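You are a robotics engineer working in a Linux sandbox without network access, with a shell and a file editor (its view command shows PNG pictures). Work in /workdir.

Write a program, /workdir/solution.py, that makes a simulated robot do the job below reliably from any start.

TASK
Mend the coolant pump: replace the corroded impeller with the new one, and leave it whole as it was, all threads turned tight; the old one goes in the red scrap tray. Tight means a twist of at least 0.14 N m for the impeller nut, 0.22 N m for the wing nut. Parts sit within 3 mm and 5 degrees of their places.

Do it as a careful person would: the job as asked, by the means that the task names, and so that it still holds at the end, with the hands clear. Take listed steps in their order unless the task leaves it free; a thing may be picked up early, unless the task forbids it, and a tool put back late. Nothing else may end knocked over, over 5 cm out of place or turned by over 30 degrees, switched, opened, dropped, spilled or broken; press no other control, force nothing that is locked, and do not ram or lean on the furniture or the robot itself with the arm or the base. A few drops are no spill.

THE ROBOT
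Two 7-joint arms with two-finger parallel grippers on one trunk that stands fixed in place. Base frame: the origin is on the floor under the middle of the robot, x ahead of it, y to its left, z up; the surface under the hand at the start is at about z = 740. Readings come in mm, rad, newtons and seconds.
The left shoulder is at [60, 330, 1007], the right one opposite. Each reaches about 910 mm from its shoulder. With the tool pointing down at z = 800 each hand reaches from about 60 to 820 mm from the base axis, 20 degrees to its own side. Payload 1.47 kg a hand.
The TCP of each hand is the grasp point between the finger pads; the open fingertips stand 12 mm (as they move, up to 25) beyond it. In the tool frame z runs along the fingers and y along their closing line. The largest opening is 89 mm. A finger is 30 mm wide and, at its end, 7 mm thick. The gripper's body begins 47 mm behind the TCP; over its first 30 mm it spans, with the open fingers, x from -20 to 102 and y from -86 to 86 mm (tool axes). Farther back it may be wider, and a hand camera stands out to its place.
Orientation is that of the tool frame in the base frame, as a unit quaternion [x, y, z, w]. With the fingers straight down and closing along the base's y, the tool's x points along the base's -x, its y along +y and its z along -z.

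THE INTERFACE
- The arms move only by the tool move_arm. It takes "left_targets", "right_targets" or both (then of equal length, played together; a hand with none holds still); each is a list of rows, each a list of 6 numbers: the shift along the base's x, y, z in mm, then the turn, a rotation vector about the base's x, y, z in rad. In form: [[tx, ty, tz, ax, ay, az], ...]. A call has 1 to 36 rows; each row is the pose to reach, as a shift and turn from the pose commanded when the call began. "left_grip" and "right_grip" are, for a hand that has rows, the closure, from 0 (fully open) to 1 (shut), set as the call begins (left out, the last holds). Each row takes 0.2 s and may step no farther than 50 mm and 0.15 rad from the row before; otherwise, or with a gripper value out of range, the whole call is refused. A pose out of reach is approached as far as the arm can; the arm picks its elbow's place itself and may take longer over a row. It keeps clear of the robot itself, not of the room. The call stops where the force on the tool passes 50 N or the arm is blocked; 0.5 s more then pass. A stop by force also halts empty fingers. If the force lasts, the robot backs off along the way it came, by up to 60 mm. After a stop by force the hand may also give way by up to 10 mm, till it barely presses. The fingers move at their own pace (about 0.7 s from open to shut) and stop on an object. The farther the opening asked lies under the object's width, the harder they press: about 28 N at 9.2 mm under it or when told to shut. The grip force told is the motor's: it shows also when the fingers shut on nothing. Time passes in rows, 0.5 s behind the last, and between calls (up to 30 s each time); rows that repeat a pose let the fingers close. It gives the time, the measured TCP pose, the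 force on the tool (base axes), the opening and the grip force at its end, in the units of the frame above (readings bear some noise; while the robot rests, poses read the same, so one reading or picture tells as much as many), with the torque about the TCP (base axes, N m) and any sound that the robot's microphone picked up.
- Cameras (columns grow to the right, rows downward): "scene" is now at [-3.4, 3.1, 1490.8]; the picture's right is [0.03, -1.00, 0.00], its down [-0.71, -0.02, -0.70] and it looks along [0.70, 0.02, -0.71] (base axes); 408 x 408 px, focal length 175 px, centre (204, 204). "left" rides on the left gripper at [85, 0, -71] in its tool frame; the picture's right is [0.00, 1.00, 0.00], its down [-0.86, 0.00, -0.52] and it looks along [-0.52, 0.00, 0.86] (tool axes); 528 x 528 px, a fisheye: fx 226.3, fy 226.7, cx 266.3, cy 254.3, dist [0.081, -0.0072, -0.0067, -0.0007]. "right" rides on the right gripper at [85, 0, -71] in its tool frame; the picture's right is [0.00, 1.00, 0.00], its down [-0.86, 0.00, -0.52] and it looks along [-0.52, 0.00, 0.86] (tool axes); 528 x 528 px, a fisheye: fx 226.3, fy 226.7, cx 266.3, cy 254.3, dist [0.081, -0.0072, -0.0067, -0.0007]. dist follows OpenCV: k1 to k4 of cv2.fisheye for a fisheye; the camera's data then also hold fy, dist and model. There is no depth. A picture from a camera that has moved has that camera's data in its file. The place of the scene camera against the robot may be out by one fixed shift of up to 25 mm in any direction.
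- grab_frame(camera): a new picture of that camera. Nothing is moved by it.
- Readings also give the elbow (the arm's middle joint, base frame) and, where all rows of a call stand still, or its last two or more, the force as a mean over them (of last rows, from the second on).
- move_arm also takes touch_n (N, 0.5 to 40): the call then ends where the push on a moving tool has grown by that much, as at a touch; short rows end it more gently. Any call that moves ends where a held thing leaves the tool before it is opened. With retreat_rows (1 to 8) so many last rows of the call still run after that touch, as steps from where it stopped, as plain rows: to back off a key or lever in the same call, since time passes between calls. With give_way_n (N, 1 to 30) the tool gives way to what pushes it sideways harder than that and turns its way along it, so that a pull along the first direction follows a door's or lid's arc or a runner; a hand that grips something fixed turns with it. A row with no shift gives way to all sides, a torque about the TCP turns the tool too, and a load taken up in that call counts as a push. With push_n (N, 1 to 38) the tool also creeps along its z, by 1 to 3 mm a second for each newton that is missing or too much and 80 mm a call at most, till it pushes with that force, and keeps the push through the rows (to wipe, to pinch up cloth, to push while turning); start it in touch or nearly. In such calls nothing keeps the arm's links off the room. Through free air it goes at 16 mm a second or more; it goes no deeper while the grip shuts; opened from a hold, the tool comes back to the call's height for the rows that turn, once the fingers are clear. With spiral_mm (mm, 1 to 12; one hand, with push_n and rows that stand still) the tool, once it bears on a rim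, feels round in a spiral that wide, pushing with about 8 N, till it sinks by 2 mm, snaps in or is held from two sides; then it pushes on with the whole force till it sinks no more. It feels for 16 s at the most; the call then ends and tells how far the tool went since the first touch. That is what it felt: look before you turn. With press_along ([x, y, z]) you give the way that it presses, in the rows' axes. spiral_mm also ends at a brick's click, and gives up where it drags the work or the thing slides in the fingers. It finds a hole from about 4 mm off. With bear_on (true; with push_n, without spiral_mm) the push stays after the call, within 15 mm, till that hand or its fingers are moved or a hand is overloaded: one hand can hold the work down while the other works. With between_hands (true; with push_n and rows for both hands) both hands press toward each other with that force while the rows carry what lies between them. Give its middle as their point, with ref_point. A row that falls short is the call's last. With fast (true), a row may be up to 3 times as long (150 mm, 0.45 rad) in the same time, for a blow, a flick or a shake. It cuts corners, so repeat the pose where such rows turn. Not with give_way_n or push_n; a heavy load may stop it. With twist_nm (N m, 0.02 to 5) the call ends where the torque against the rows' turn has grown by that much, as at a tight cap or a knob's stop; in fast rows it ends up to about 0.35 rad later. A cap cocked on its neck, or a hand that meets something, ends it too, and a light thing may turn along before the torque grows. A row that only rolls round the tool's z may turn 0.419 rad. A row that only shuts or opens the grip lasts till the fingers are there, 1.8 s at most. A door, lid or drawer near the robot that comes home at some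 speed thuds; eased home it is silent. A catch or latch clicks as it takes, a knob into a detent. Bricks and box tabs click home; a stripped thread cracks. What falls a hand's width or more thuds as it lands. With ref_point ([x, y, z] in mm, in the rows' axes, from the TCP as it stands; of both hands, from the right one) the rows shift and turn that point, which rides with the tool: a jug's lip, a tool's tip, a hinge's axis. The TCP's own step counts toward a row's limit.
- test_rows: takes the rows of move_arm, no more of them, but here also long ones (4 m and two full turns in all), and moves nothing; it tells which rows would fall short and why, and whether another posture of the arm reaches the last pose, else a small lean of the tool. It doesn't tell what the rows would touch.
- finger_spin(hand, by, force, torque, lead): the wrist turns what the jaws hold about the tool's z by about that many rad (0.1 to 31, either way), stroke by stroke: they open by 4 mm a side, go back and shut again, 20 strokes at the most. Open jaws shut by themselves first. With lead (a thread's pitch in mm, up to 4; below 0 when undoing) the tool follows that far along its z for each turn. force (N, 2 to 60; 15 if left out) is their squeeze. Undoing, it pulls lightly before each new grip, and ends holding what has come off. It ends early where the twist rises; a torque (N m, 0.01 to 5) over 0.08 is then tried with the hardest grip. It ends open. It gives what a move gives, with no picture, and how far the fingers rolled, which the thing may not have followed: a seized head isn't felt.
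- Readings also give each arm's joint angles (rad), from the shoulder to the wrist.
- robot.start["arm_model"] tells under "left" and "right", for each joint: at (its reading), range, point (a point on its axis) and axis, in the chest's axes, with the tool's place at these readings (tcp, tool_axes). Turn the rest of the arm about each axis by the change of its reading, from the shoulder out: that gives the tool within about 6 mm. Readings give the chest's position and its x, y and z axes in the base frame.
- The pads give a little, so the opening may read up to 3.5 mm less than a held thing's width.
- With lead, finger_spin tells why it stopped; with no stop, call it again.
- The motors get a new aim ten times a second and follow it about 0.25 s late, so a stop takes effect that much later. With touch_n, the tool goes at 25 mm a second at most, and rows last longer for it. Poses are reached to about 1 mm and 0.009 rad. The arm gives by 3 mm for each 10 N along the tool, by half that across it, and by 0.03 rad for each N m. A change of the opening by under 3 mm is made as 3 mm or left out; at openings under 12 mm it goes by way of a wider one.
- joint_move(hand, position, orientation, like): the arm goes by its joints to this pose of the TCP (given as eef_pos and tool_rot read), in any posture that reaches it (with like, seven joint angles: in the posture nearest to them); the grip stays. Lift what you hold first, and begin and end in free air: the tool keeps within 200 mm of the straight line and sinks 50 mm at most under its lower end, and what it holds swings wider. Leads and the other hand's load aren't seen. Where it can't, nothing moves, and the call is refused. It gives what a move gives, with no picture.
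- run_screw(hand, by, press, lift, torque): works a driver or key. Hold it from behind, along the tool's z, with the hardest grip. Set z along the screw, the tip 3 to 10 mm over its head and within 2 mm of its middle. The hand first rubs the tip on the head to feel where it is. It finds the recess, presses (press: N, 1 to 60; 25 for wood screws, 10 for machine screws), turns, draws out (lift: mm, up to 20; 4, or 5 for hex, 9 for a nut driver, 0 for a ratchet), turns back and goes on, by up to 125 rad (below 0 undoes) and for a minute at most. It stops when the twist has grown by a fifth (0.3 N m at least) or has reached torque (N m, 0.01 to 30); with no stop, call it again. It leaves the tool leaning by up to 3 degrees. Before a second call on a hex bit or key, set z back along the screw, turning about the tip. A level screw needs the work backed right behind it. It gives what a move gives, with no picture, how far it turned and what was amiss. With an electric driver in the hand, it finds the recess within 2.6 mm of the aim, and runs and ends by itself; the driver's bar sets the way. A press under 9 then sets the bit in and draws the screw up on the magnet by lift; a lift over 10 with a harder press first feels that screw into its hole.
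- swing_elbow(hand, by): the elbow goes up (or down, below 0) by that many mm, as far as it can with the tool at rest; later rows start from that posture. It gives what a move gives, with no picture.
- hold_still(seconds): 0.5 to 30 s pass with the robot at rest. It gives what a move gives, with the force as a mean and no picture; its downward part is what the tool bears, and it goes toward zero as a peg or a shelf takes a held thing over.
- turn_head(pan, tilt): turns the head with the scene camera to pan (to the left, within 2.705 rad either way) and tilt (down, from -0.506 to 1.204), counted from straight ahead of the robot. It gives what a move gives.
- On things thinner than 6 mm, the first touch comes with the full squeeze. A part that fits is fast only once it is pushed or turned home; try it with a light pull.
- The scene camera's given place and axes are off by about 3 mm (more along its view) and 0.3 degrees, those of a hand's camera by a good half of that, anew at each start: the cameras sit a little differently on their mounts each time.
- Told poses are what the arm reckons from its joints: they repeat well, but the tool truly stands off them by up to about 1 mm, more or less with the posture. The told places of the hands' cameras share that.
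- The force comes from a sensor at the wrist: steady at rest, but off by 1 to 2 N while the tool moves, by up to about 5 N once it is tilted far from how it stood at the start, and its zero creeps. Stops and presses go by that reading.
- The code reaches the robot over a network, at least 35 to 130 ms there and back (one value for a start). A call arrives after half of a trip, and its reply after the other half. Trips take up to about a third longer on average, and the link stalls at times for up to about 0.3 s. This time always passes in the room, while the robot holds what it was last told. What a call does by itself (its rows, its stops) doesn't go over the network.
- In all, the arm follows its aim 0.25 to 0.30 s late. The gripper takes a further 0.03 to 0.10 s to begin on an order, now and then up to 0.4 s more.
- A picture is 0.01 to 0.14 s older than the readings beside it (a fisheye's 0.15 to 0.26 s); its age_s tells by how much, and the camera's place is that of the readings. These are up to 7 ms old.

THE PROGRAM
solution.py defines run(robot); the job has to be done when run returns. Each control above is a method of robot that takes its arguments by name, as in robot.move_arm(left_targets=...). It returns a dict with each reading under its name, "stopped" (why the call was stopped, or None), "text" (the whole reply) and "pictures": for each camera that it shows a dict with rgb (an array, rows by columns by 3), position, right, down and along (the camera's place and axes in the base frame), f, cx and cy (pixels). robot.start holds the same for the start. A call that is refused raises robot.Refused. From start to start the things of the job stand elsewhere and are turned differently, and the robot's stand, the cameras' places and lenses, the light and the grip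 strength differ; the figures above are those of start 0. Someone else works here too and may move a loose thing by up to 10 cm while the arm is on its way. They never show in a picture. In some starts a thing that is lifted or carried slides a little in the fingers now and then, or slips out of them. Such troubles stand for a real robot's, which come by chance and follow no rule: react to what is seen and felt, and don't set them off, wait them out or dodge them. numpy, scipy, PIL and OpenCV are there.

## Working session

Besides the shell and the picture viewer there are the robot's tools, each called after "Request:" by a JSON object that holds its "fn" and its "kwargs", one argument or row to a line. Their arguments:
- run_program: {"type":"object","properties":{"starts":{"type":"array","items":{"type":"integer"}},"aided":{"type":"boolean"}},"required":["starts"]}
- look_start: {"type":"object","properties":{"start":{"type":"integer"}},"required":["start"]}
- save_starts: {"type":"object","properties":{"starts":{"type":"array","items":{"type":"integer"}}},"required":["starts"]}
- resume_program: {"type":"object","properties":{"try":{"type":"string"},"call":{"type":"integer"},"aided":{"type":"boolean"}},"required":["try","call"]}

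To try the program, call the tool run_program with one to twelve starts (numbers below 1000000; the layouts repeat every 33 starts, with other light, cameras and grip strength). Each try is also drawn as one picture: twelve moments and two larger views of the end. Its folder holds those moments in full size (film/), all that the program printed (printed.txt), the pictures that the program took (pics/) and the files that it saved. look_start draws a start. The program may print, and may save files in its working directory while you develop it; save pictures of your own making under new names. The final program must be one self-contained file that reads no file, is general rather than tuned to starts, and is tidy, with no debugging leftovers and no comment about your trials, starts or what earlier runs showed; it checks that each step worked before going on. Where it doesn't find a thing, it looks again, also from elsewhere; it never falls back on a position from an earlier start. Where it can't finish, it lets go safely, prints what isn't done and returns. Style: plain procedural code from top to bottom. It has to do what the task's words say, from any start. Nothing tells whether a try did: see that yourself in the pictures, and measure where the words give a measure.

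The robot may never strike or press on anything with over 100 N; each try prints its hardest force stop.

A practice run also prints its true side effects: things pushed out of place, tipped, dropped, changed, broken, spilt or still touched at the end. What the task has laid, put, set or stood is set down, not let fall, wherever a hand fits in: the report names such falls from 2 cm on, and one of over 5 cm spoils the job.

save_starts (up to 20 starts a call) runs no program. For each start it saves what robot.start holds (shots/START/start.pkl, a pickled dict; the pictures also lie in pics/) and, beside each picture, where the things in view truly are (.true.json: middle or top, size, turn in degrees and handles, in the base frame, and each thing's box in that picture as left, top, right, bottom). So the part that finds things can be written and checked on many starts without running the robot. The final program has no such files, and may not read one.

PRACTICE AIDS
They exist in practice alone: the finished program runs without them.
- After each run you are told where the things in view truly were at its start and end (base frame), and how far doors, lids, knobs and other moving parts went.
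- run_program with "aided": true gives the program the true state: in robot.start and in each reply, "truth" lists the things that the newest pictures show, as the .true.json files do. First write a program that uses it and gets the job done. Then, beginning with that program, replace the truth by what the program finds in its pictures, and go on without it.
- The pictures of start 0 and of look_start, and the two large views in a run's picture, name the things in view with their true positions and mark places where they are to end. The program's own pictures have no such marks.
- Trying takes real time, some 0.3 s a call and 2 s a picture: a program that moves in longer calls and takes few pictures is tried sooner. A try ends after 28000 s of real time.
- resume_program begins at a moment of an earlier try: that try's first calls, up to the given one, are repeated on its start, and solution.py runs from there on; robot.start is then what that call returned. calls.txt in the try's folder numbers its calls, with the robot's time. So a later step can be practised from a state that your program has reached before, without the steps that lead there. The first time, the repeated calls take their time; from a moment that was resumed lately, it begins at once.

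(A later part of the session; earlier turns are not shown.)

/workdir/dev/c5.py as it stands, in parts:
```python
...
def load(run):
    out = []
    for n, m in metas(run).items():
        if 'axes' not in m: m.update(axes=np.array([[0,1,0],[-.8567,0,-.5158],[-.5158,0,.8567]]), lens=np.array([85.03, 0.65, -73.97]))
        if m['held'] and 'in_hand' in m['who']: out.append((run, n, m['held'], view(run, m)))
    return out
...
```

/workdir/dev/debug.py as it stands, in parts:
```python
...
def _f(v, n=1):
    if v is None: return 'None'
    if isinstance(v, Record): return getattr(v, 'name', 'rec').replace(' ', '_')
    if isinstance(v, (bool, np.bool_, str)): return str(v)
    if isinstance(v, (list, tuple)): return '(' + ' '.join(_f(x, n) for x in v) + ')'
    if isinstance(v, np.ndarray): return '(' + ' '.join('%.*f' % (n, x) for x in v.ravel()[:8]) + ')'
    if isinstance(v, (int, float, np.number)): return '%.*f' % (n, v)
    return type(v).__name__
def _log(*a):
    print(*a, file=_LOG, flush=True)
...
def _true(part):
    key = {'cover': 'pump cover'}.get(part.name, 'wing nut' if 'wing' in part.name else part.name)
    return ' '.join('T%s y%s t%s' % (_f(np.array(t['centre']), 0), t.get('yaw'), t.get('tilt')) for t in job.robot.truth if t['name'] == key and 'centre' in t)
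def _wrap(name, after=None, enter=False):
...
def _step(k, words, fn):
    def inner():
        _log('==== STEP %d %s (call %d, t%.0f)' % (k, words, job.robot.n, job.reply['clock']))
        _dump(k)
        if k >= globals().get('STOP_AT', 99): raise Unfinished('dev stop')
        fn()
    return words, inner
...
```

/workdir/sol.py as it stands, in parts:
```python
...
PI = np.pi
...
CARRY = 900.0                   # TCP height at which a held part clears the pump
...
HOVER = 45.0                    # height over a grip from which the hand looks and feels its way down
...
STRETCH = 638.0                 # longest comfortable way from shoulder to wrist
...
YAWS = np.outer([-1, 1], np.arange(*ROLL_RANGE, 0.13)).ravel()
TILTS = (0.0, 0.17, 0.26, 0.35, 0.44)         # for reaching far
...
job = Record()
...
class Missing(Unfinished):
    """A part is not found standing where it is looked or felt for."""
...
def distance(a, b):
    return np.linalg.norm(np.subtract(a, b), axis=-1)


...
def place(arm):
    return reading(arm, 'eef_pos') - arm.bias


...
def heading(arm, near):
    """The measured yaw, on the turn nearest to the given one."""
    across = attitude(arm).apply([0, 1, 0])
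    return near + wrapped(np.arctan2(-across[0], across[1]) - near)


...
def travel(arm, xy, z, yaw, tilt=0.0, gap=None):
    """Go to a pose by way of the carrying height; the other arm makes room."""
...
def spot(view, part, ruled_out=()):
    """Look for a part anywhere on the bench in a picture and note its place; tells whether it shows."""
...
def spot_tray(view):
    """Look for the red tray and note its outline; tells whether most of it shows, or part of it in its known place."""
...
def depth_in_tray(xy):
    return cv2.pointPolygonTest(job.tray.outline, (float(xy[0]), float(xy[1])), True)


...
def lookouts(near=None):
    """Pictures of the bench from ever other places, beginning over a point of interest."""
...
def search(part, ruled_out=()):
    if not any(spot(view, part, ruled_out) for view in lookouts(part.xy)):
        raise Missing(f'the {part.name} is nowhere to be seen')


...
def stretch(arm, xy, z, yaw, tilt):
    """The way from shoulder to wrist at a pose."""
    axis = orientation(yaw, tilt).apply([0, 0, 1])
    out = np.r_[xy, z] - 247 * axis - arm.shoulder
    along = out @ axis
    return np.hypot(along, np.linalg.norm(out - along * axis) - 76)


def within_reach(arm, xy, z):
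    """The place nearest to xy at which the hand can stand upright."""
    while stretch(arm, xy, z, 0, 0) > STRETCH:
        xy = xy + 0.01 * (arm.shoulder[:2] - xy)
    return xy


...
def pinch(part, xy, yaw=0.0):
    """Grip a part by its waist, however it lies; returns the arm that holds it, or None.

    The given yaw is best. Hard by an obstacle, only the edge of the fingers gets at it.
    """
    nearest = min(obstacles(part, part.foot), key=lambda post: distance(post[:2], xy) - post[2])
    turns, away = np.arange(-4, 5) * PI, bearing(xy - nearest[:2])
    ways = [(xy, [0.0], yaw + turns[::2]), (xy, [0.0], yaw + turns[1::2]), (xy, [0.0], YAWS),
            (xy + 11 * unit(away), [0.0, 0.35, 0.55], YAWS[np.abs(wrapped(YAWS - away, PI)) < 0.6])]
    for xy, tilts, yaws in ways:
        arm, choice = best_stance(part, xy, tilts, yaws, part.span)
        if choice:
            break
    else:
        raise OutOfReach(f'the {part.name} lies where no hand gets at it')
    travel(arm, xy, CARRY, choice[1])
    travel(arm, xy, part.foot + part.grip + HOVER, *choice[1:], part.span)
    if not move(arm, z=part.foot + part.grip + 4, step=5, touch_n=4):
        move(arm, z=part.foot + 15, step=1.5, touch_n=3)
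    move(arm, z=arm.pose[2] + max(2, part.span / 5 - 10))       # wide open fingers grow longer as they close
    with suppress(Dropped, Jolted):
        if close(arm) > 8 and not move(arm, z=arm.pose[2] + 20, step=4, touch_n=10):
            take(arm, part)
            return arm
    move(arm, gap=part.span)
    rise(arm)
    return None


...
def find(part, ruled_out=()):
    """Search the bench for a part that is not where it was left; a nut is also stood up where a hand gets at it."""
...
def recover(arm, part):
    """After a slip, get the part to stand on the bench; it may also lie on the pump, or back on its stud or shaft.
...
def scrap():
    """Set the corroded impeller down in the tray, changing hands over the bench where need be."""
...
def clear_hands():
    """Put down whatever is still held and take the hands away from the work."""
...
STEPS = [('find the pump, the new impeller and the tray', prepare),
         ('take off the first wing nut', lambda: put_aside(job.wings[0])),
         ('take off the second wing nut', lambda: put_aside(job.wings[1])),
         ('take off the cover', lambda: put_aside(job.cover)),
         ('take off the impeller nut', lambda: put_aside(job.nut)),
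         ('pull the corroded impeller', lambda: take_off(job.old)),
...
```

Request:
{"fn": "run_program", "kwargs": {
  "starts": [442,443,444,445,446,447,448,449,450,451,452,453],
  "aided": false
}}

```text
start 442: the program ran to its end; ended at 943 s after 541 calls; force stops 0; side effects: none; picture: runs/056_start442/film.png
truly, at the start (base frame, mm): new impeller middle [783.0, -113.0, 753.0], turned 46.0 degrees; pump cover middle [635.0, -100.0, 837.0], turned -90.0 degrees; wing nut middle [635.0, -40.0, 836.0], turned -90.0 degrees; wing nut middle [635.0, -160.0, 836.0], turned -90.0 degrees; red scrap tray top [609.0, 26.0, 744.0], turned -171.0 degrees; scrap tray middle [609.0, 26.0, 752.0], turned -171.0 degrees
truly, at the end (base frame, mm): new impeller middle [635.0, -100.0, 818.0], turned -79.0 degrees; pump cover middle [635.0, -100.0, 837.0], turned -90.0 degrees; impeller nut middle [635.0, -100.0, 837.0], turned 161.0 degrees; wing nut middle [635.0, -40.0, 836.0], turned 90.0 degrees; wing nut middle [635.0, -160.0, 836.0], turned 101.0 degrees; corroded impeller middle [612.0, 29.0, 757.0], turned 63.0 degrees; red scrap tray top [609.0, 26.0, 744.0], turned -171.0 degrees
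The pump is mended and the corroded impeller lies in the scrap tray.

start 443: the program ran to its end; ended at 927 s after 510 calls; force stops 0; side effects: none; picture: runs/056_start443/film.png
truly, at the start (base frame, mm): new impeller middle [498.0, 170.0, 753.0], turned 148.0 degrees; pump cover middle [585.0, 100.0, 837.0], turned -90.0 degrees; impeller nut middle [585.0, 100.0, 837.0], turned -90.0 degrees; wing nut middle [585.0, 160.0, 836.0], turned -90.0 degrees; wing nut middle [585.0, 40.0, 836.0], turned -90.0 degrees; red scrap tray top [670.0, 330.0, 744.0], turned -90.0 degrees; scrap tray middle [670.0, 330.0, 752.0], turned -90.0 degrees
truly, at the end (base frame, mm): pump cover middle [585.0, 100.0, 837.0], turned -90.0 degrees; impeller nut middle [585.0, 100.0, 837.0], turned 175.0 degrees; wing nut middle [585.0, 160.0, 836.0], turned 98.0 degrees; wing nut middle [585.0, 40.0, 836.0], turned 100.0 degrees; corroded impeller middle [670.0, 327.0, 757.0], turned -96.0 degrees; red scrap tray top [670.0, 330.0, 744.0], turned -90.0 degrees; scrap tray middle [670.0, 330.0, 752.0], turned -90.0 degrees
The pump is mended and the corroded impeller lies in the scrap tray.

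start 444: the program ran to its end; ended at 918 s after 530 calls; force stops 0; side effects: none; picture: runs/056_start444/film.png
truly, at the start (base frame, mm): new impeller middle [770.0, -75.0, 753.0], turned -56.0 degrees; pump cover middle [635.0, 0.0, 837.0], turned -90.0 degrees; wing nut middle [635.0, 60.0, 836.0], turned -90.0 degrees; wing nut middle [635.0, -60.0, 836.0], turned -90.0 degrees; red scrap tray top [720.0, 230.0, 744.0], turned -90.0 degrees; scrap tray middle [720.0, 230.0, 752.0], turned -90.0 degrees
truly, at the end (base frame, mm): pump cover middle [636.0, 0.0, 837.0], turned -90.0 degrees; impeller nut middle [635.0, 0.0, 837.0], turned 175.0 degrees; wing nut middle [635.0, 60.0, 836.0], turned 92.0 degrees; wing nut middle [635.0, -60.0, 836.0], turned 102.0 degrees; corroded impeller middle [718.0, 231.0, 757.0], turned -93.0 degrees; red scrap tray top [720.0, 230.0, 744.0], turned -90.0 degrees
The pump is mended and the corroded impeller lies in the scrap tray.

start 445: the program ran to its end; ended at 958 s after 590 calls; force stops 0; side effects: none; picture: runs/056_start445/film.png
truly, at the start (base frame, mm): new impeller middle [534.0, 74.0, 753.0], turned -143.0 degrees; pump cover middle [585.0, -50.0, 837.0], turned -90.0 degrees; impeller nut middle [585.0, -50.0, 837.0], turned -90.0 degrees; wing nut middle [585.0, 10.0, 836.0], turned -90.0 degrees; wing nut middle [585.0, -110.0, 836.0], turned -90.0 degrees; red scrap tray top [670.0, 180.0, 744.0], turned -90.0 degrees; scrap tray middle [670.0, 180.0, 752.0], turned -90.0 degrees
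truly, at the end (base frame, mm): pump cover middle [585.0, -50.0, 837.0], turned -90.0 degrees; impeller nut middle [585.0, -50.0, 837.0], turned 169.0 degrees; wing nut middle [585.0, 10.0, 836.0], turned 95.0 degrees; wing nut middle [585.0, -110.0, 836.0], turned 105.0 degrees; corroded impeller middle [671.0, 181.0, 757.0], turned -138.0 degrees; red scrap tray top [670.0, 180.0, 744.0], turned -90.0 degrees
The first wing nut slipped out of the fingers.
The pump is mended and the corroded impeller lies in the scrap tray.

start 446: the program ran to its end; ended at 923 s after 534 calls; force stops 0; side effects: none; picture: runs/056_start446/film.png
truly, at the start (base frame, mm): new impeller middle [619.0, -196.0, 753.0], turned -43.0 degrees; pump cover middle [585.0, -50.0, 837.0], turned -90.0 degrees; impeller nut middle [585.0, -50.0, 837.0], turned -90.0 degrees; wing nut middle [585.0, 10.0, 836.0], turned -90.0 degrees; wing nut middle [585.0, -110.0, 836.0], turned -90.0 degrees; red scrap tray top [670.0, 180.0, 744.0], turned -90.0 degrees; scrap tray middle [670.0, 180.0, 752.0], turned -90.0 degrees
truly, at the end (base frame, mm): pump cover middle [585.0, -50.0, 837.0], turned -90.0 degrees; impeller nut middle [585.0, -50.0, 837.0], turned 166.0 degrees; wing nut middle [585.0, 10.0, 836.0], turned -25.0 degrees; wing nut middle [585.0, -110.0, 836.0], turned 102.0 degrees; corroded impeller middle [673.0, 187.0, 757.0], turned -132.0 degrees; red scrap tray top [670.0, 180.0, 744.0], turned -90.0 degrees
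The pump is mended and the corroded impeller lies in the scrap tray.

start 447: the program ran to its end; ended at 920 s after 526 calls; force stops 0; side effects: none; picture: runs/056_start447/film.png
truly, at the start (base frame, mm): new impeller middle [631.0, -119.0, 753.0], turned 95.0 degrees; pump cover middle [585.0, 0.0, 837.0], turned -90.0 degrees; wing nut middle [585.0, 60.0, 836.0], turned -90.0 degrees; wing nut middle [585.0, -60.0, 836.0], turned -90.0 degrees; red scrap tray top [670.0, 230.0, 744.0], turned -90.0 degrees; scrap tray middle [670.0, 230.0, 752.0], turned -90.0 degrees
truly, at the end (base frame, mm): pump cover middle [586.0, 0.0, 837.0], turned -90.0 degrees; impeller nut middle [585.0, 0.0, 837.0], turned -169.0 degrees; wing nut middle [585.0, 60.0, 836.0], turned 101.0 degrees; wing nut middle [585.0, -60.0, 836.0], turned 98.0 degrees; corroded impeller middle [669.0, 232.0, 757.0], turned -92.0 degrees; red scrap tray top [670.0, 230.0, 744.0], turned -90.0 degrees
The pump is mended and the corroded impeller lies in the scrap tray.

start 448: the program ran to its end; ended at 948 s after 556 calls; force stops 0; side effects: none; picture: runs/056_start448/film.png
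truly, at the start (base frame, mm): new impeller middle [515.0, 45.0, 753.0], turned 8.0 degrees; pump cover middle [685.0, 50.0, 837.0], turned -90.0 degrees; wing nut middle [685.0, 110.0, 836.0], turned -90.0 degrees; wing nut middle [685.0, -10.0, 836.0], turned -90.0 degrees; red scrap tray top [770.0, 280.0, 744.0], turned -90.0 degrees
truly, at the end (base frame, mm): pump cover middle [686.0, 50.0, 837.0], turned -90.0 degrees; impeller nut middle [685.0, 50.0, 837.0], turned 165.0 degrees; wing nut middle [685.0, 110.0, 836.0], turned 102.0 degrees; wing nut middle [685.0, -10.0, 836.0], turned 88.0 degrees; corroded impeller middle [777.0, 276.0, 757.0], turned -21.0 degrees; red scrap tray top [770.0, 280.0, 744.0], turned -90.0 degrees
The pump is mended and the corroded impeller lies in the scrap tray.

start 449: the program ran to its end; ended at 861 s after 518 calls; force stops 0; side effects: none; picture: runs/056_start449/film.png
truly, at the start (base frame, mm): new impeller middle [468.0, 1.0, 753.0], turned -94.0 degrees; pump cover middle [585.0, 100.0, 837.0], turned -90.0 degrees; wing nut middle [585.0, 160.0, 836.0], turned -90.0 degrees; wing nut middle [585.0, 40.0, 836.0], turned -90.0 degrees; red scrap tray top [670.0, 330.0, 744.0], turned -90.0 degrees; scrap tray middle [670.0, 330.0, 752.0], turned -90.0 degrees
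truly, at the end (base frame, mm): pump cover middle [585.0, 100.0, 837.0], turned -90.0 degrees; impeller nut middle [585.0, 100.0, 837.0], turned -176.0 degrees; wing nut middle [585.0, 160.0, 836.0], turned 96.0 degrees; wing nut middle [585.0, 40.0, 836.0], turned 101.0 degrees; corroded impeller middle [671.0, 327.0, 757.0], turned -94.0 degrees; red scrap tray top [670.0, 330.0, 744.0], turned -90.0 degrees; scrap tray middle [670.0, 330.0, 752.0], turned -90.0 degrees
The pump is mended and the corroded impeller lies in the scrap tray.

start 450: the program ran to its end; ended at 951 s after 527 calls; force stops 0; side effects: none; picture: runs/056_start450/film.png
truly, at the start (base frame, mm): new impeller middle [725.0, -239.0, 753.0], turned 136.0 degrees; pump cover middle [635.0, 0.0, 837.0], turned -90.0 degrees; wing nut middle [635.0, 60.0, 836.0], turned -90.0 degrees; wing nut middle [635.0, -60.0, 836.0], turned -90.0 degrees; red scrap tray top [720.0, 230.0, 744.0], turned -90.0 degrees
truly, at the end (base frame, mm): pump cover middle [635.0, 0.0, 837.0], turned -90.0 degrees; impeller nut middle [635.0, 0.0, 837.0], turned 123.0 degrees; wing nut middle [635.0, 60.0, 836.0], turned 96.0 degrees; wing nut middle [635.0, -60.0, 836.0], turned 103.0 degrees; corroded impeller middle [722.0, 229.0, 757.0], turned -94.0 degrees; red scrap tray top [720.0, 230.0, 744.0], turned -90.0 degrees
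The pump is mended and the corroded impeller lies in the scrap tray.

start 451: the program ran to its end; ended at 887 s after 515 calls; force stops 0; side effects: none; picture: runs/056_start451/film.png
truly, at the start (base frame, mm): new impeller middle [557.0, -139.0, 753.0], turned 5.0 degrees; pump cover middle [635.0, -50.0, 837.0], turned -90.0 degrees; wing nut middle [635.0, 10.0, 836.0], turned -90.0 degrees; wing nut middle [635.0, -110.0, 836.0], turned -90.0 degrees; red scrap tray top [605.0, 104.0, 744.0], turned 65.0 degrees; scrap tray middle [605.0, 104.0, 752.0], turned 65.0 degrees
truly, at the end (base frame, mm): pump cover middle [636.0, -50.0, 837.0], turned -90.0 degrees; impeller nut middle [635.0, -50.0, 837.0], turned 165.0 degrees; wing nut middle [635.0, 10.0, 836.0], turned 96.0 degrees; wing nut middle [635.0, -110.0, 836.0], turned 98.0 degrees; corroded impeller middle [603.0, 105.0, 757.0], turned 46.0 degrees; red scrap tray top [605.0, 104.0, 744.0], turned 65.0 degrees
The pump is mended and the corroded impeller lies in the scrap tray.

start 452: the program ran to its end; ended at 965 s after 547 calls; force stops 0; side effects: none; picture: runs/056_start452/film.png
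truly, at the start (base frame, mm): new impeller middle [448.0, -62.0, 753.0], turned -163.0 degrees; pump cover middle [585.0, -50.0, 837.0], turned -90.0 degrees; impeller nut middle [585.0, -50.0, 837.0], turned -90.0 degrees; wing nut middle [585.0, 10.0, 836.0], turned -90.0 degrees; wing nut middle [585.0, -110.0, 836.0], turned -90.0 degrees; red scrap tray top [616.0, 94.0, 744.0], turned -178.0 degrees
truly, at the end (base frame, mm): new impeller middle [585.0, -50.0, 818.0], turned 138.0 degrees; pump cover middle [586.0, -50.0, 837.0], turned -90.0 degrees; impeller nut middle [585.0, -50.0, 837.0], turned 159.0 degrees; wing nut middle [585.0, 10.0, 836.0], turned 96.0 degrees; wing nut middle [585.0, -110.0, 836.0], turned 39.0 degrees; corroded impeller middle [614.0, 94.0, 757.0], turned 18.0 degrees; red scrap tray top [616.0, 94.0, 744.0], turned -178.0 degrees
The pump is mended and the corroded impeller lies in the scrap tray.

start 453: the program ran to its end; ended at 464 s after 266 calls; force stops 0; side effects: none; picture: runs/056_start453/film.png
truly, at the start (base frame, mm): new impeller middle [614.0, -96.0, 753.0], turned -65.0 degrees; pump cover middle [635.0, 50.0, 837.0], turned -90.0 degrees; wing nut middle [635.0, 110.0, 836.0], turned -90.0 degrees; wing nut middle [635.0, -10.0, 836.0], turned -90.0 degrees; red scrap tray top [720.0, 280.0, 744.0], turned -90.0 degrees; scrap tray middle [720.0, 280.0, 752.0], turned -90.0 degrees
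truly, at the end (base frame, mm): new impeller middle [614.0, -96.0, 753.0], turned -65.0 degrees; pump cover middle [455.0, 330.0, 758.0], turned -95.0 degrees; impeller nut middle [355.0, 190.0, 747.0], turned -93.0 degrees; wing nut middle [456.0, 190.0, 750.0], turned -96.0 degrees; wing nut middle [395.0, 109.0, 750.0], turned -87.0 degrees; corroded impeller middle [786.0, 220.0, 765.0], turned -8.0 degrees; red scrap tray top [726.0, 304.0, 744.0], turned -82.0 degrees
The corroded impeller slipped out of the fingers.
Stopped: the corroded impeller cannot be picked up.
Not done: put it in the scrap tray; fit the new impeller; tighten the impeller nut; fit the cover; tighten one wing nut; tighten the other wing nut; check the work.
```

```bash
cd /workdir && ls runs/056_start453/pics | grep png | tail -22 | tr '\n' ' '; python3 - <<'E'
from PIL import Image, ImageDraw
import glob, json
fs=sorted(glob.glob('runs/056_start453/pics/*.png'))
fs=[f for f in fs if int(f.split('/')[-1][:3])>150]
pick=fs[:3]+fs[-3:]
W=Image.new('RGB',(3*440,2*340))
for i,f in enumerate(pick):
    im=Image.open(f).convert('RGB').crop((44,0,484,340))
    d=json.load(open(f[:-4]+'.json'))
    ImageDraw.Draw(im).text((4,4),f.split('/')[-1]+str([round(x) for x in d['position']]),fill=(255,255,0))
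    W.paste(im,(i%3*440,i//3*340))
W.save('tmp/m453.png')
for f in fs:
    d=json.load(open(f[:-4]+'.json')); print(f.split('/')[-1],[round(x) for x in d['position']],[round(x,2) for x in d['along']])
E
```

```text
000_left.png 000_right.png 000_scene.png 007_left.png 012_left.png 017_left.png 022_left.png 026_left.png 267_left.png 271_left.png 275_left.png 283_left.png 293_left.png 301_left.png 267_left.png [635, 50, 971] [-0.51, -0.0, -0.86]
271_left.png [683, 180, 1020] [-0.51, -0.0, -0.86]
275_left.png [786, 231, 1021] [-0.51, -0.0, -0.86]
283_left.png [786, 227, 1020] [-0.52, -0.0, -0.86]
293_left.png [786, 228, 1021] [-0.52, 0.0, -0.86]
301_left.png [787, 228, 1020] [-0.52, -0.0, -0.86]
```

View /workdir/tmp/m453.png

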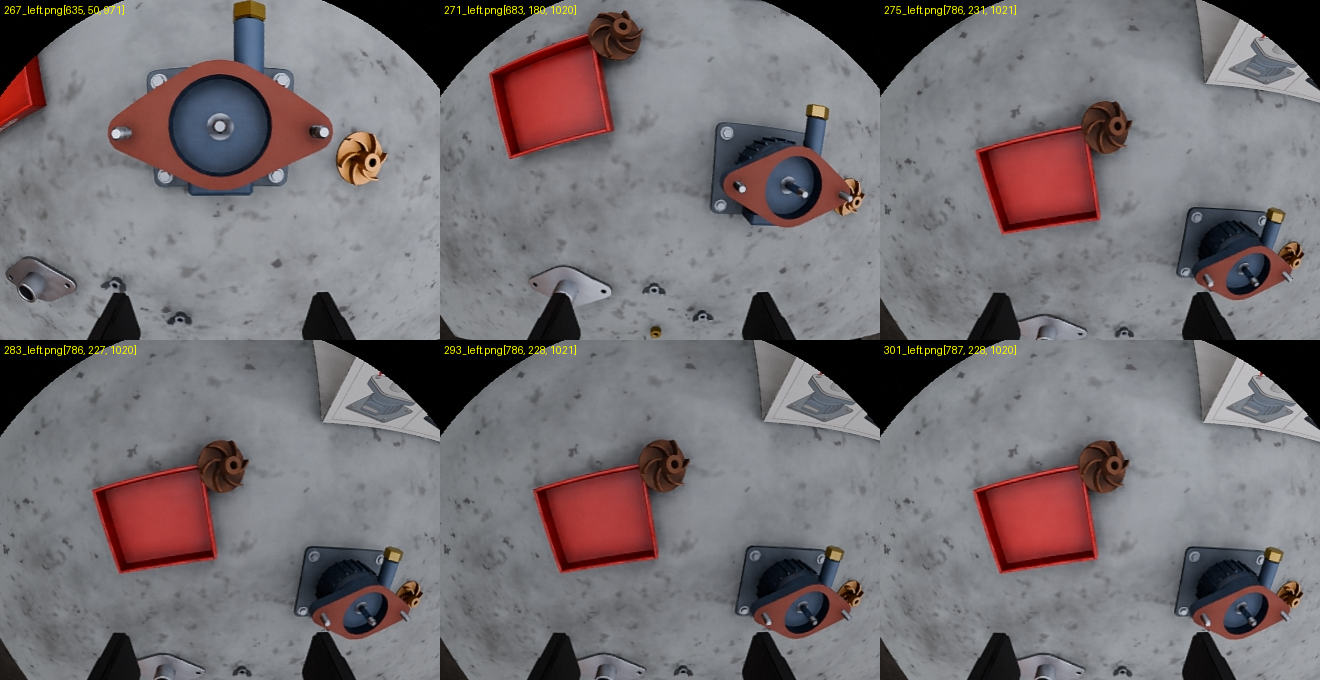

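View /workdir/runs/056_start452/film.png

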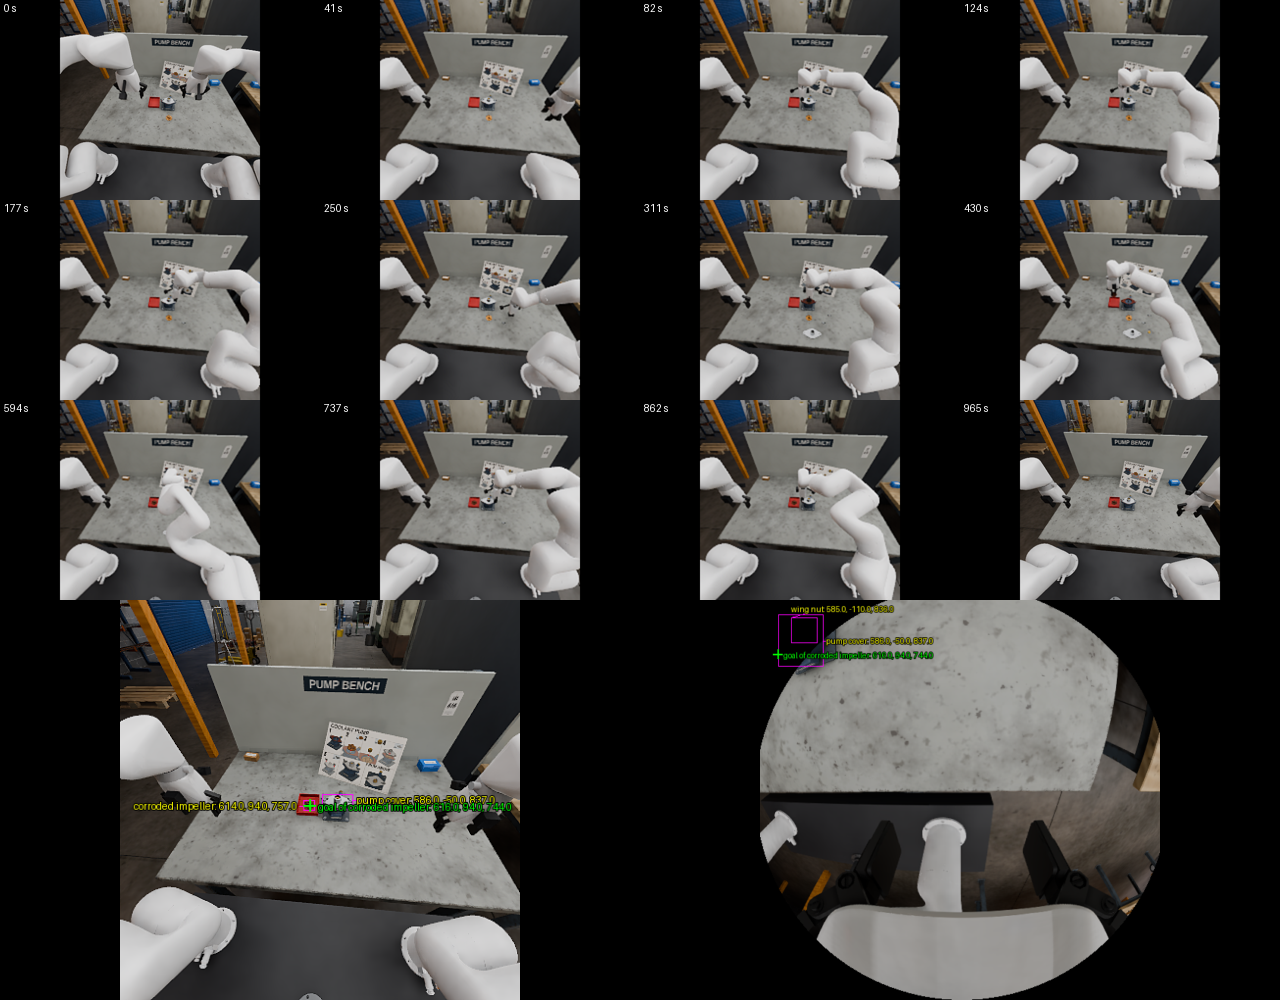

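```bash
cd /workdir && python3 - <<'E'
s=open('sol.py').read()
def rep(a,b):
    global s
    assert s.count(a)==1,(a,s.count(a))
    s=s.replace(a,b)
rep("""    if not any(spot(view, part, ruled_out) for view in lookouts(part.xy)):
        raise Missing(f'the {part.name} is nowhere to be seen')
""","""    for view in lookouts(part.xy):
        if spot(view, part, ruled_out):
            if part is job.old:
                spot_tray(view)        # its fall may have shifted the tray
            return
    raise Missing(f'the {part.name} is nowhere to be seen')
""")
rep("""(xy, [0.0], yaw + turns[1::2]), (xy, [0.0], YAWS),
""","""(xy, [0.0], yaw + turns[1::2]), (xy, [0.0], YAWS), (xy, TILTS, YAWS),
""")
rep("""    travel(arm, xy, CARRY, choice[1])
    travel(arm, xy, part.foot + part.grip + HOVER, *choice[1:], part.span)
""","""    travel(arm, within_reach(arm, xy, CARRY), CARRY, choice[1])
    travel(arm, xy, part.foot + part.grip + HOVER, *choice[1:], part.span)
""")
open('sol.py','w').write(s)
E
awk 'length>120' sol.py | wc -l
cat > dev/h9.py <<'E'

# ---- HARNESS: let the corroded impeller go over the tray's rim
_wrap('pinch', None, True); _wrap('pick_up', None, True); _wrap('best_stance', lambda r, *a: _f(a[1]))
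def _rim():
    rng = np.random.default_rng(int(abs(job.robot.start['left_eef_pos'][0] * 10)))
    old, arm = job.old, job.old.arm
    if arm.held is not None:
        corners = cv2.boxPoints(cv2.minAreaRect(job.tray.outline))
        for _ in range(200):
            k, t = rng.integers(4), rng.uniform()
            xy = corners[k] * t + corners[k - 1] * (1 - t)
            xy = xy + rng.uniform(-16, 14) * (xy - job.tray.xy) / distance(xy, job.tray.xy)
            tilt = next((t for t in TILTS if stretch(arm, xy, CARRY, arm.side * PI, t) < STRETCH), None)
            if tilt is not None and distance(xy, job.pump.xy) > 115: break
        else:
            return scrap()
        try:
            travel(arm, xy, CARRY, arm.side * PI, tilt)
            _log('@@ DROP old', _f(xy), 'depth %.0f tilt %.2f' % (depth_in_tray(xy), tilt))
        except (Dropped, OutOfReach): pass
        recover(arm, old)
        _log('@@ DONE', _true(old))
    scrap()
STEPS[6] = _step(6, 'scrap', _rim); STOP_AT = 7
E
cat sol.py dev/debug.py dev/h9.py > solution.py && python3 -m py_compile solution.py && echo ok
```

```text
0
ok
```

Request:
{"fn": "run_program", "kwargs": {
  "starts": [453,448,450,435,438,444,449,442],
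  "aided": true
}}

```text
start 453: the program ran to its end; ended at 459 s after 258 calls; force stops 0; side effects: none; picture: runs/057_start453/film.png
truly, at the start (base frame, mm): new impeller middle [614.0, -96.0, 753.0], turned -65.0 degrees; pump cover middle [635.0, 50.0, 837.0], turned -90.0 degrees; wing nut middle [635.0, 110.0, 836.0], turned -90.0 degrees; wing nut middle [635.0, -10.0, 836.0], turned -90.0 degrees; red scrap tray top [720.0, 280.0, 744.0], turned -90.0 degrees; scrap tray middle [720.0, 280.0, 752.0], turned -90.0 degrees
truly, at the end (base frame, mm): new impeller middle [614.0, -96.0, 753.0], turned -65.0 degrees; pump cover middle [455.0, 330.0, 758.0], turned -90.0 degrees; impeller nut middle [355.0, 190.0, 747.0], turned -92.0 degrees; wing nut middle [456.0, 189.0, 750.0], turned -94.0 degrees; wing nut middle [395.0, 110.0, 750.0], turned -92.0 degrees; corroded impeller middle [720.0, 274.0, 757.0], turned -10.0 degrees; red scrap tray top [720.0, 276.0, 744.0], turned -90.0 degrees
The corroded impeller slipped out of the fingers.
Stopped: dev stop.
Not done: fit the new impeller; tighten the impeller nut; fit the cover; tighten one wing nut; tighten the other wing nut; check the work.

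start 448: the program ran to its end; ended at 578 s after 368 calls; force stops 0; side effects: none; picture: runs/057_start448/film.png
truly, at the start (base frame, mm): new impeller middle [515.0, 45.0, 753.0], turned 8.0 degrees; pump cover middle [685.0, 50.0, 837.0], turned -90.0 degrees; wing nut middle [685.0, 110.0, 836.0], turned -90.0 degrees; wing nut middle [685.0, -10.0, 836.0], turned -90.0 degrees; red scrap tray top [770.0, 280.0, 744.0], turned -90.0 degrees
truly, at the end (base frame, mm): new impeller middle [515.0, 45.0, 753.0], turned 8.0 degrees; pump cover middle [526.0, 330.0, 758.0], turned -90.0 degrees; impeller nut middle [425.0, 150.0, 747.0], turned -80.0 degrees; wing nut middle [505.0, 190.0, 750.0], turned -96.0 degrees; wing nut middle [506.0, -89.0, 750.0], turned -99.0 degrees; corroded impeller middle [760.0, 290.0, 757.0], turned 171.0 degrees; red scrap tray top [771.0, 278.0, 744.0], turned -87.0 degrees
The corroded impeller slipped out of the fingers.
The corroded impeller slipped out of the fingers.
Stopped: dev stop.
Not done: fit the new impeller; tighten the impeller nut; fit the cover; tighten one wing nut; tighten the other wing nut; check the work.

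start 450: the program ran to its end; ended at 498 s after 271 calls; force stops 0; side effects: none; picture: runs/057_start450/film.png
truly, at the start (base frame, mm): new impeller middle [725.0, -239.0, 753.0], turned 136.0 degrees; pump cover middle [635.0, 0.0, 837.0], turned -90.0 degrees; wing nut middle [635.0, 60.0, 836.0], turned -90.0 degrees; wing nut middle [635.0, -60.0, 836.0], turned -90.0 degrees; red scrap tray top [720.0, 230.0, 744.0], turned -90.0 degrees
truly, at the end (base frame, mm): new impeller middle [725.0, -239.0, 753.0], turned 136.0 degrees; pump cover middle [455.0, 279.0, 758.0], turned -90.0 degrees; impeller nut middle [356.0, 141.0, 747.0], turned -93.0 degrees; wing nut middle [456.0, 141.0, 750.0], turned -96.0 degrees; wing nut middle [395.0, 58.0, 750.0], turned -93.0 degrees; corroded impeller middle [719.0, 232.0, 757.0], turned -8.0 degrees; red scrap tray top [720.0, 231.0, 744.0], turned -90.0 degrees
The corroded impeller slipped out of the fingers.
Stopped: dev stop.
Not done: fit the new impeller; tighten the impeller nut; fit the cover; tighten one wing nut; tighten the other wing nut; check the work.

start 435: the program ran to its end; ended at 522 s after 305 calls; force stops 0; side effects: none; picture: runs/057_start435/film.png
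truly, at the start (base frame, mm): new impeller middle [728.0, -168.0, 753.0], turned 4.0 degrees; pump cover middle [635.0, -50.0, 837.0], turned -90.0 degrees; wing nut middle [635.0, 10.0, 836.0], turned -90.0 degrees; wing nut middle [635.0, -110.0, 836.0], turned -90.0 degrees; red scrap tray top [720.0, 180.0, 744.0], turned -90.0 degrees
truly, at the end (base frame, mm): new impeller middle [728.0, -168.0, 753.0], turned 4.0 degrees; pump cover middle [556.0, -290.0, 758.0], turned -90.0 degrees; impeller nut middle [415.0, -270.0, 747.0], turned -92.0 degrees; wing nut middle [455.0, -189.0, 750.0], turned -97.0 degrees; wing nut middle [395.0, -109.0, 750.0], turned -96.0 degrees; corroded impeller middle [725.0, 186.0, 757.0], turned -3.0 degrees; red scrap tray top [719.0, 174.0, 744.0], turned -89.0 degrees
The corroded impeller slipped out of the fingers.
Stopped: dev stop.
Not done: fit the new impeller; tighten the impeller nut; fit the cover; tighten one wing nut; tighten the other wing nut; check the work.

start 438: the program ran to its end; ended at 523 s after 294 calls; force stops 0; side effects: none; picture: runs/057_start438/film.png
truly, at the start (base frame, mm): new impeller middle [508.0, 96.0, 753.0], turned -113.0 degrees; pump cover middle [585.0, 0.0, 837.0], turned -90.0 degrees; wing nut middle [585.0, 60.0, 836.0], turned -90.0 degrees; wing nut middle [585.0, -60.0, 836.0], turned -90.0 degrees; red scrap tray top [722.0, -81.0, 744.0], turned -91.0 degrees
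truly, at the end (base frame, mm): new impeller middle [508.0, 96.0, 753.0], turned -113.0 degrees; pump cover middle [505.0, 240.0, 758.0], turned -90.0 degrees; impeller nut middle [365.0, 218.0, 747.0], turned -96.0 degrees; wing nut middle [405.0, 140.0, 750.0], turned -96.0 degrees; wing nut middle [345.0, 59.0, 750.0], turned -96.0 degrees; corroded impeller middle [714.0, -93.0, 757.0], turned -124.0 degrees; red scrap tray top [720.0, -86.0, 744.0], turned -93.0 degrees
The corroded impeller slipped out of the fingers.
Stopped: dev stop.
Not done: fit the new impeller; tighten the impeller nut; fit the cover; tighten one wing nut; tighten the other wing nut; check the work.

start 444: the program ran to its end; ended at 463 s after 259 calls; force stops 0; side effects: none; picture: runs/057_start444/film.png
truly, at the start (base frame, mm): new impeller middle [770.0, -75.0, 753.0], turned -56.0 degrees; pump cover middle [635.0, 0.0, 837.0], turned -90.0 degrees; wing nut middle [635.0, 60.0, 836.0], turned -90.0 degrees; wing nut middle [635.0, -60.0, 836.0], turned -90.0 degrees; red scrap tray top [720.0, 230.0, 744.0], turned -90.0 degrees; scrap tray middle [720.0, 230.0, 752.0], turned -90.0 degrees
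truly, at the end (base frame, mm): new impeller middle [770.0, -75.0, 753.0], turned -56.0 degrees; pump cover middle [455.0, 281.0, 758.0], turned -90.0 degrees; impeller nut middle [356.0, 140.0, 747.0], turned -93.0 degrees; wing nut middle [455.0, 139.0, 750.0], turned -92.0 degrees; wing nut middle [396.0, 59.0, 750.0], turned -94.0 degrees; corroded impeller middle [723.0, 228.0, 757.0], turned -37.0 degrees; red scrap tray top [720.0, 230.0, 744.0], turned -90.0 degrees
The corroded impeller slipped out of the fingers.
Stopped: dev stop.
Not done: fit the new impeller; tighten the impeller nut; fit the cover; tighten one wing nut; tighten the other wing nut; check the work.

start 449: the program ran to its end; ended at 473 s after 276 calls; force stops 0; side effects: none; picture: runs/057_start449/film.png
truly, at the start (base frame, mm): new impeller middle [468.0, 1.0, 753.0], turned -94.0 degrees; pump cover middle [585.0, 100.0, 837.0], turned -90.0 degrees; wing nut middle [585.0, 160.0, 836.0], turned -90.0 degrees; wing nut middle [585.0, 40.0, 836.0], turned -90.0 degrees; red scrap tray top [670.0, 330.0, 744.0], turned -90.0 degrees; scrap tray middle [670.0, 330.0, 752.0], turned -90.0 degrees
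truly, at the end (base frame, mm): new impeller middle [468.0, 1.0, 753.0], turned -94.0 degrees; pump cover middle [325.0, 120.0, 758.0], turned -90.0 degrees; impeller nut middle [364.0, 321.0, 747.0], turned -91.0 degrees; wing nut middle [405.0, 240.0, 750.0], turned -96.0 degrees; wing nut middle [486.0, 299.0, 750.0], turned -91.0 degrees; corroded impeller middle [666.0, 339.0, 757.0], turned 30.0 degrees; red scrap tray top [666.0, 338.0, 744.0], turned -88.0 degrees; scrap tray middle [666.0, 338.0, 752.0], turned -88.0 degrees
The corroded impeller slipped out of the fingers.
Stopped: dev stop.
Not done: fit the new impeller; tighten the impeller nut; fit the cover; tighten one wing nut; tighten the other wing nut; check the work.

start 442: the program ran to its end; ended at 473 s after 260 calls; force stops 0; side effects: none; picture: runs/057_start442/film.png
truly, at the start (base frame, mm): new impeller middle [783.0, -113.0, 753.0], turned 46.0 degrees; pump cover middle [635.0, -100.0, 837.0], turned -90.0 degrees; wing nut middle [635.0, -40.0, 836.0], turned -90.0 degrees; wing nut middle [635.0, -160.0, 836.0], turned -90.0 degrees; red scrap tray top [609.0, 26.0, 744.0], turned -171.0 degrees; scrap tray middle [609.0, 26.0, 752.0], turned -171.0 degrees
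truly, at the end (base frame, mm): new impeller middle [783.0, -113.0, 753.0], turned 46.0 degrees; pump cover middle [374.0, -121.0, 758.0], turned -90.0 degrees; impeller nut middle [415.0, -320.0, 747.0], turned -82.0 degrees; wing nut middle [455.0, -240.0, 750.0], turned -95.0 degrees; wing nut middle [534.0, -300.0, 750.0], turned -96.0 degrees; corroded impeller middle [611.0, 20.0, 757.0], turned 12.0 degrees; red scrap tray top [608.0, 26.0, 744.0], turned -171.0 degrees
The corroded impeller slipped out of the fingers.
Stopped: dev stop.
Not done: fit the new impeller; tighten the impeller nut; fit the cover; tighten one wing nut; tighten the other wing nut; check the work.
```

```bash
cd /workdir && grep -n grab_frame runs/056_start453/calls.txt | tr '\n' ';'; echo; for d in runs/057_*; do echo $d pinch=$(grep -c '>> pinch' $d/log.txt) $(grep '@@ DONE' $d/log.txt); done; ls runs/057_start453/*.pkl | tr '\n' ' '
```

```text
6:6 10.9 s grab_frame;10:10 14.2 s grab_frame;15:15 18.1 s grab_frame;19:19 21.6 s grab_frame;23:23 24.5 s grab_frame;228:228 425.6 s grab_frame;232:232 429.7 s grab_frame;236:236 432.0 s grab_frame;244:244 441.1 s grab_frame;253:253 451.0 s grab_frame;261:261 460.1 s grab_frame;
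runs/057_start435 pinch=1 @@ DONE T(700 138 768) y41.0 t27
runs/057_start438 pinch=2 @@ DONE T(747 -48 767) y-27.0 t24
runs/057_start442 pinch=0 @@ DONE T(600 35 757) y12.0 t0
runs/057_start444 pinch=0 @@ DONE T(634 370 753) y0.0 t0
runs/057_start448 pinch=1 @@ DONE T(740 363 766) y1.0 t34
runs/057_start449 pinch=0 @@ DONE T(747 191 753) y30.0 t0
runs/057_start450 pinch=0 @@ DONE T(762 126 753) y-8.0 t0
runs/057_start453 pinch=0 @@ DONE T(733 380 753) y-13.0 t0
runs/057_start453/meta.pkl runs/057_start453/state0.pkl runs/057_start453/state1.pkl runs/057_start453/state2.pkl runs/057_start453/state3.pkl runs/057_start453/state4.pkl runs/057_start453/state5.pkl runs/057_start453/state6.pkl runs/057_start453/state7.pkl 
```

```bash
cd /workdir && cat > dev/e16.py <<'E'

RESUME = ('/workdir/runs/057_start453', 6, 228)
_wrap('pinch', None, True); _wrap('pick_up', None, True); _wrap('best_stance', lambda r, *a: _f(a[1]))
def TEST():
    old = job.old; arm = old.arm; job.active = arm
    arm.pose = np.r_[place(arm), heading(arm, PI), 0.0]
    arm.held, old.xy = None, np.array([683.0, 180.0])
    try:
        find(old)
        scrap()
        print('in the tray')
    except (Unfinished, Dropped) as e: print('Stopped', repr(e))
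    clear_hands()
E
cat sol.py dev/debug.py dev/e16.py > solution.py && python3 -m py_compile solution.py && echo ok
```

```text
ok
```

Request:
{"fn": "resume_program", "kwargs": {
  "try": "056_start453",
  "call": 228,
  "aided": true
}}

```text
start 453: the program ran to its end; ended at 499 s after 57 calls; force stops 0; side effects: none; picture: runs/058_start453/film.png
truly, at the start (base frame, mm): new impeller middle [614.0, -96.0, 753.0], turned -65.0 degrees; pump cover middle [635.0, 50.0, 837.0], turned -90.0 degrees; wing nut middle [635.0, 110.0, 836.0], turned -90.0 degrees; wing nut middle [635.0, -10.0, 836.0], turned -90.0 degrees; red scrap tray top [720.0, 280.0, 744.0], turned -90.0 degrees; scrap tray middle [720.0, 280.0, 752.0], turned -90.0 degrees
truly, at the end (base frame, mm): new impeller middle [614.0, -96.0, 753.0], turned -65.0 degrees; pump cover middle [455.0, 330.0, 758.0], turned -95.0 degrees; impeller nut middle [355.0, 190.0, 747.0], turned -93.0 degrees; wing nut middle [456.0, 190.0, 750.0], turned -96.0 degrees; wing nut middle [395.0, 109.0, 750.0], turned -87.0 degrees; corroded impeller middle [727.0, 308.0, 757.0], turned -27.0 degrees; red scrap tray top [725.0, 306.0, 744.0], turned -81.0 degrees
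in the tray
```

```bash
cd /workdir && cp sol.py dev/sol_v12.py && cp sol.py solution.py && python3 -m py_compile solution.py && echo installed; grep -nE "truth|open\(|pickle|import os|HARNESS|RESUME" solution.py; awk 'length>120' solution.py | wc -l; diff dev/sol_v11.py solution.py
```

```text
installed
0
670,671c670,675
<     if not any(spot(view, part, ruled_out) for view in lookouts(part.xy)):
<         raise Missing(f'the {part.name} is nowhere to be seen')
---
>     for view in lookouts(part.xy):
>         if spot(view, part, ruled_out):
>             if part is job.old:
>                 spot_tray(view)        # its fall may have shifted the tray
>             return
>     raise Missing(f'the {part.name} is nowhere to be seen')
849c853
<     ways = [(xy, [0.0], yaw + turns[::2]), (xy, [0.0], yaw + turns[1::2]), (xy, [0.0], YAWS),
---
>     ways = [(xy, [0.0], yaw + turns[::2]), (xy, [0.0], yaw + turns[1::2]), (xy, [0.0], YAWS), (xy, TILTS, YAWS),
857c861
<     travel(arm, xy, CARRY, choice[1])
---
>     travel(arm, within_reach(arm, xy, CARRY), CARRY, choice[1])
```

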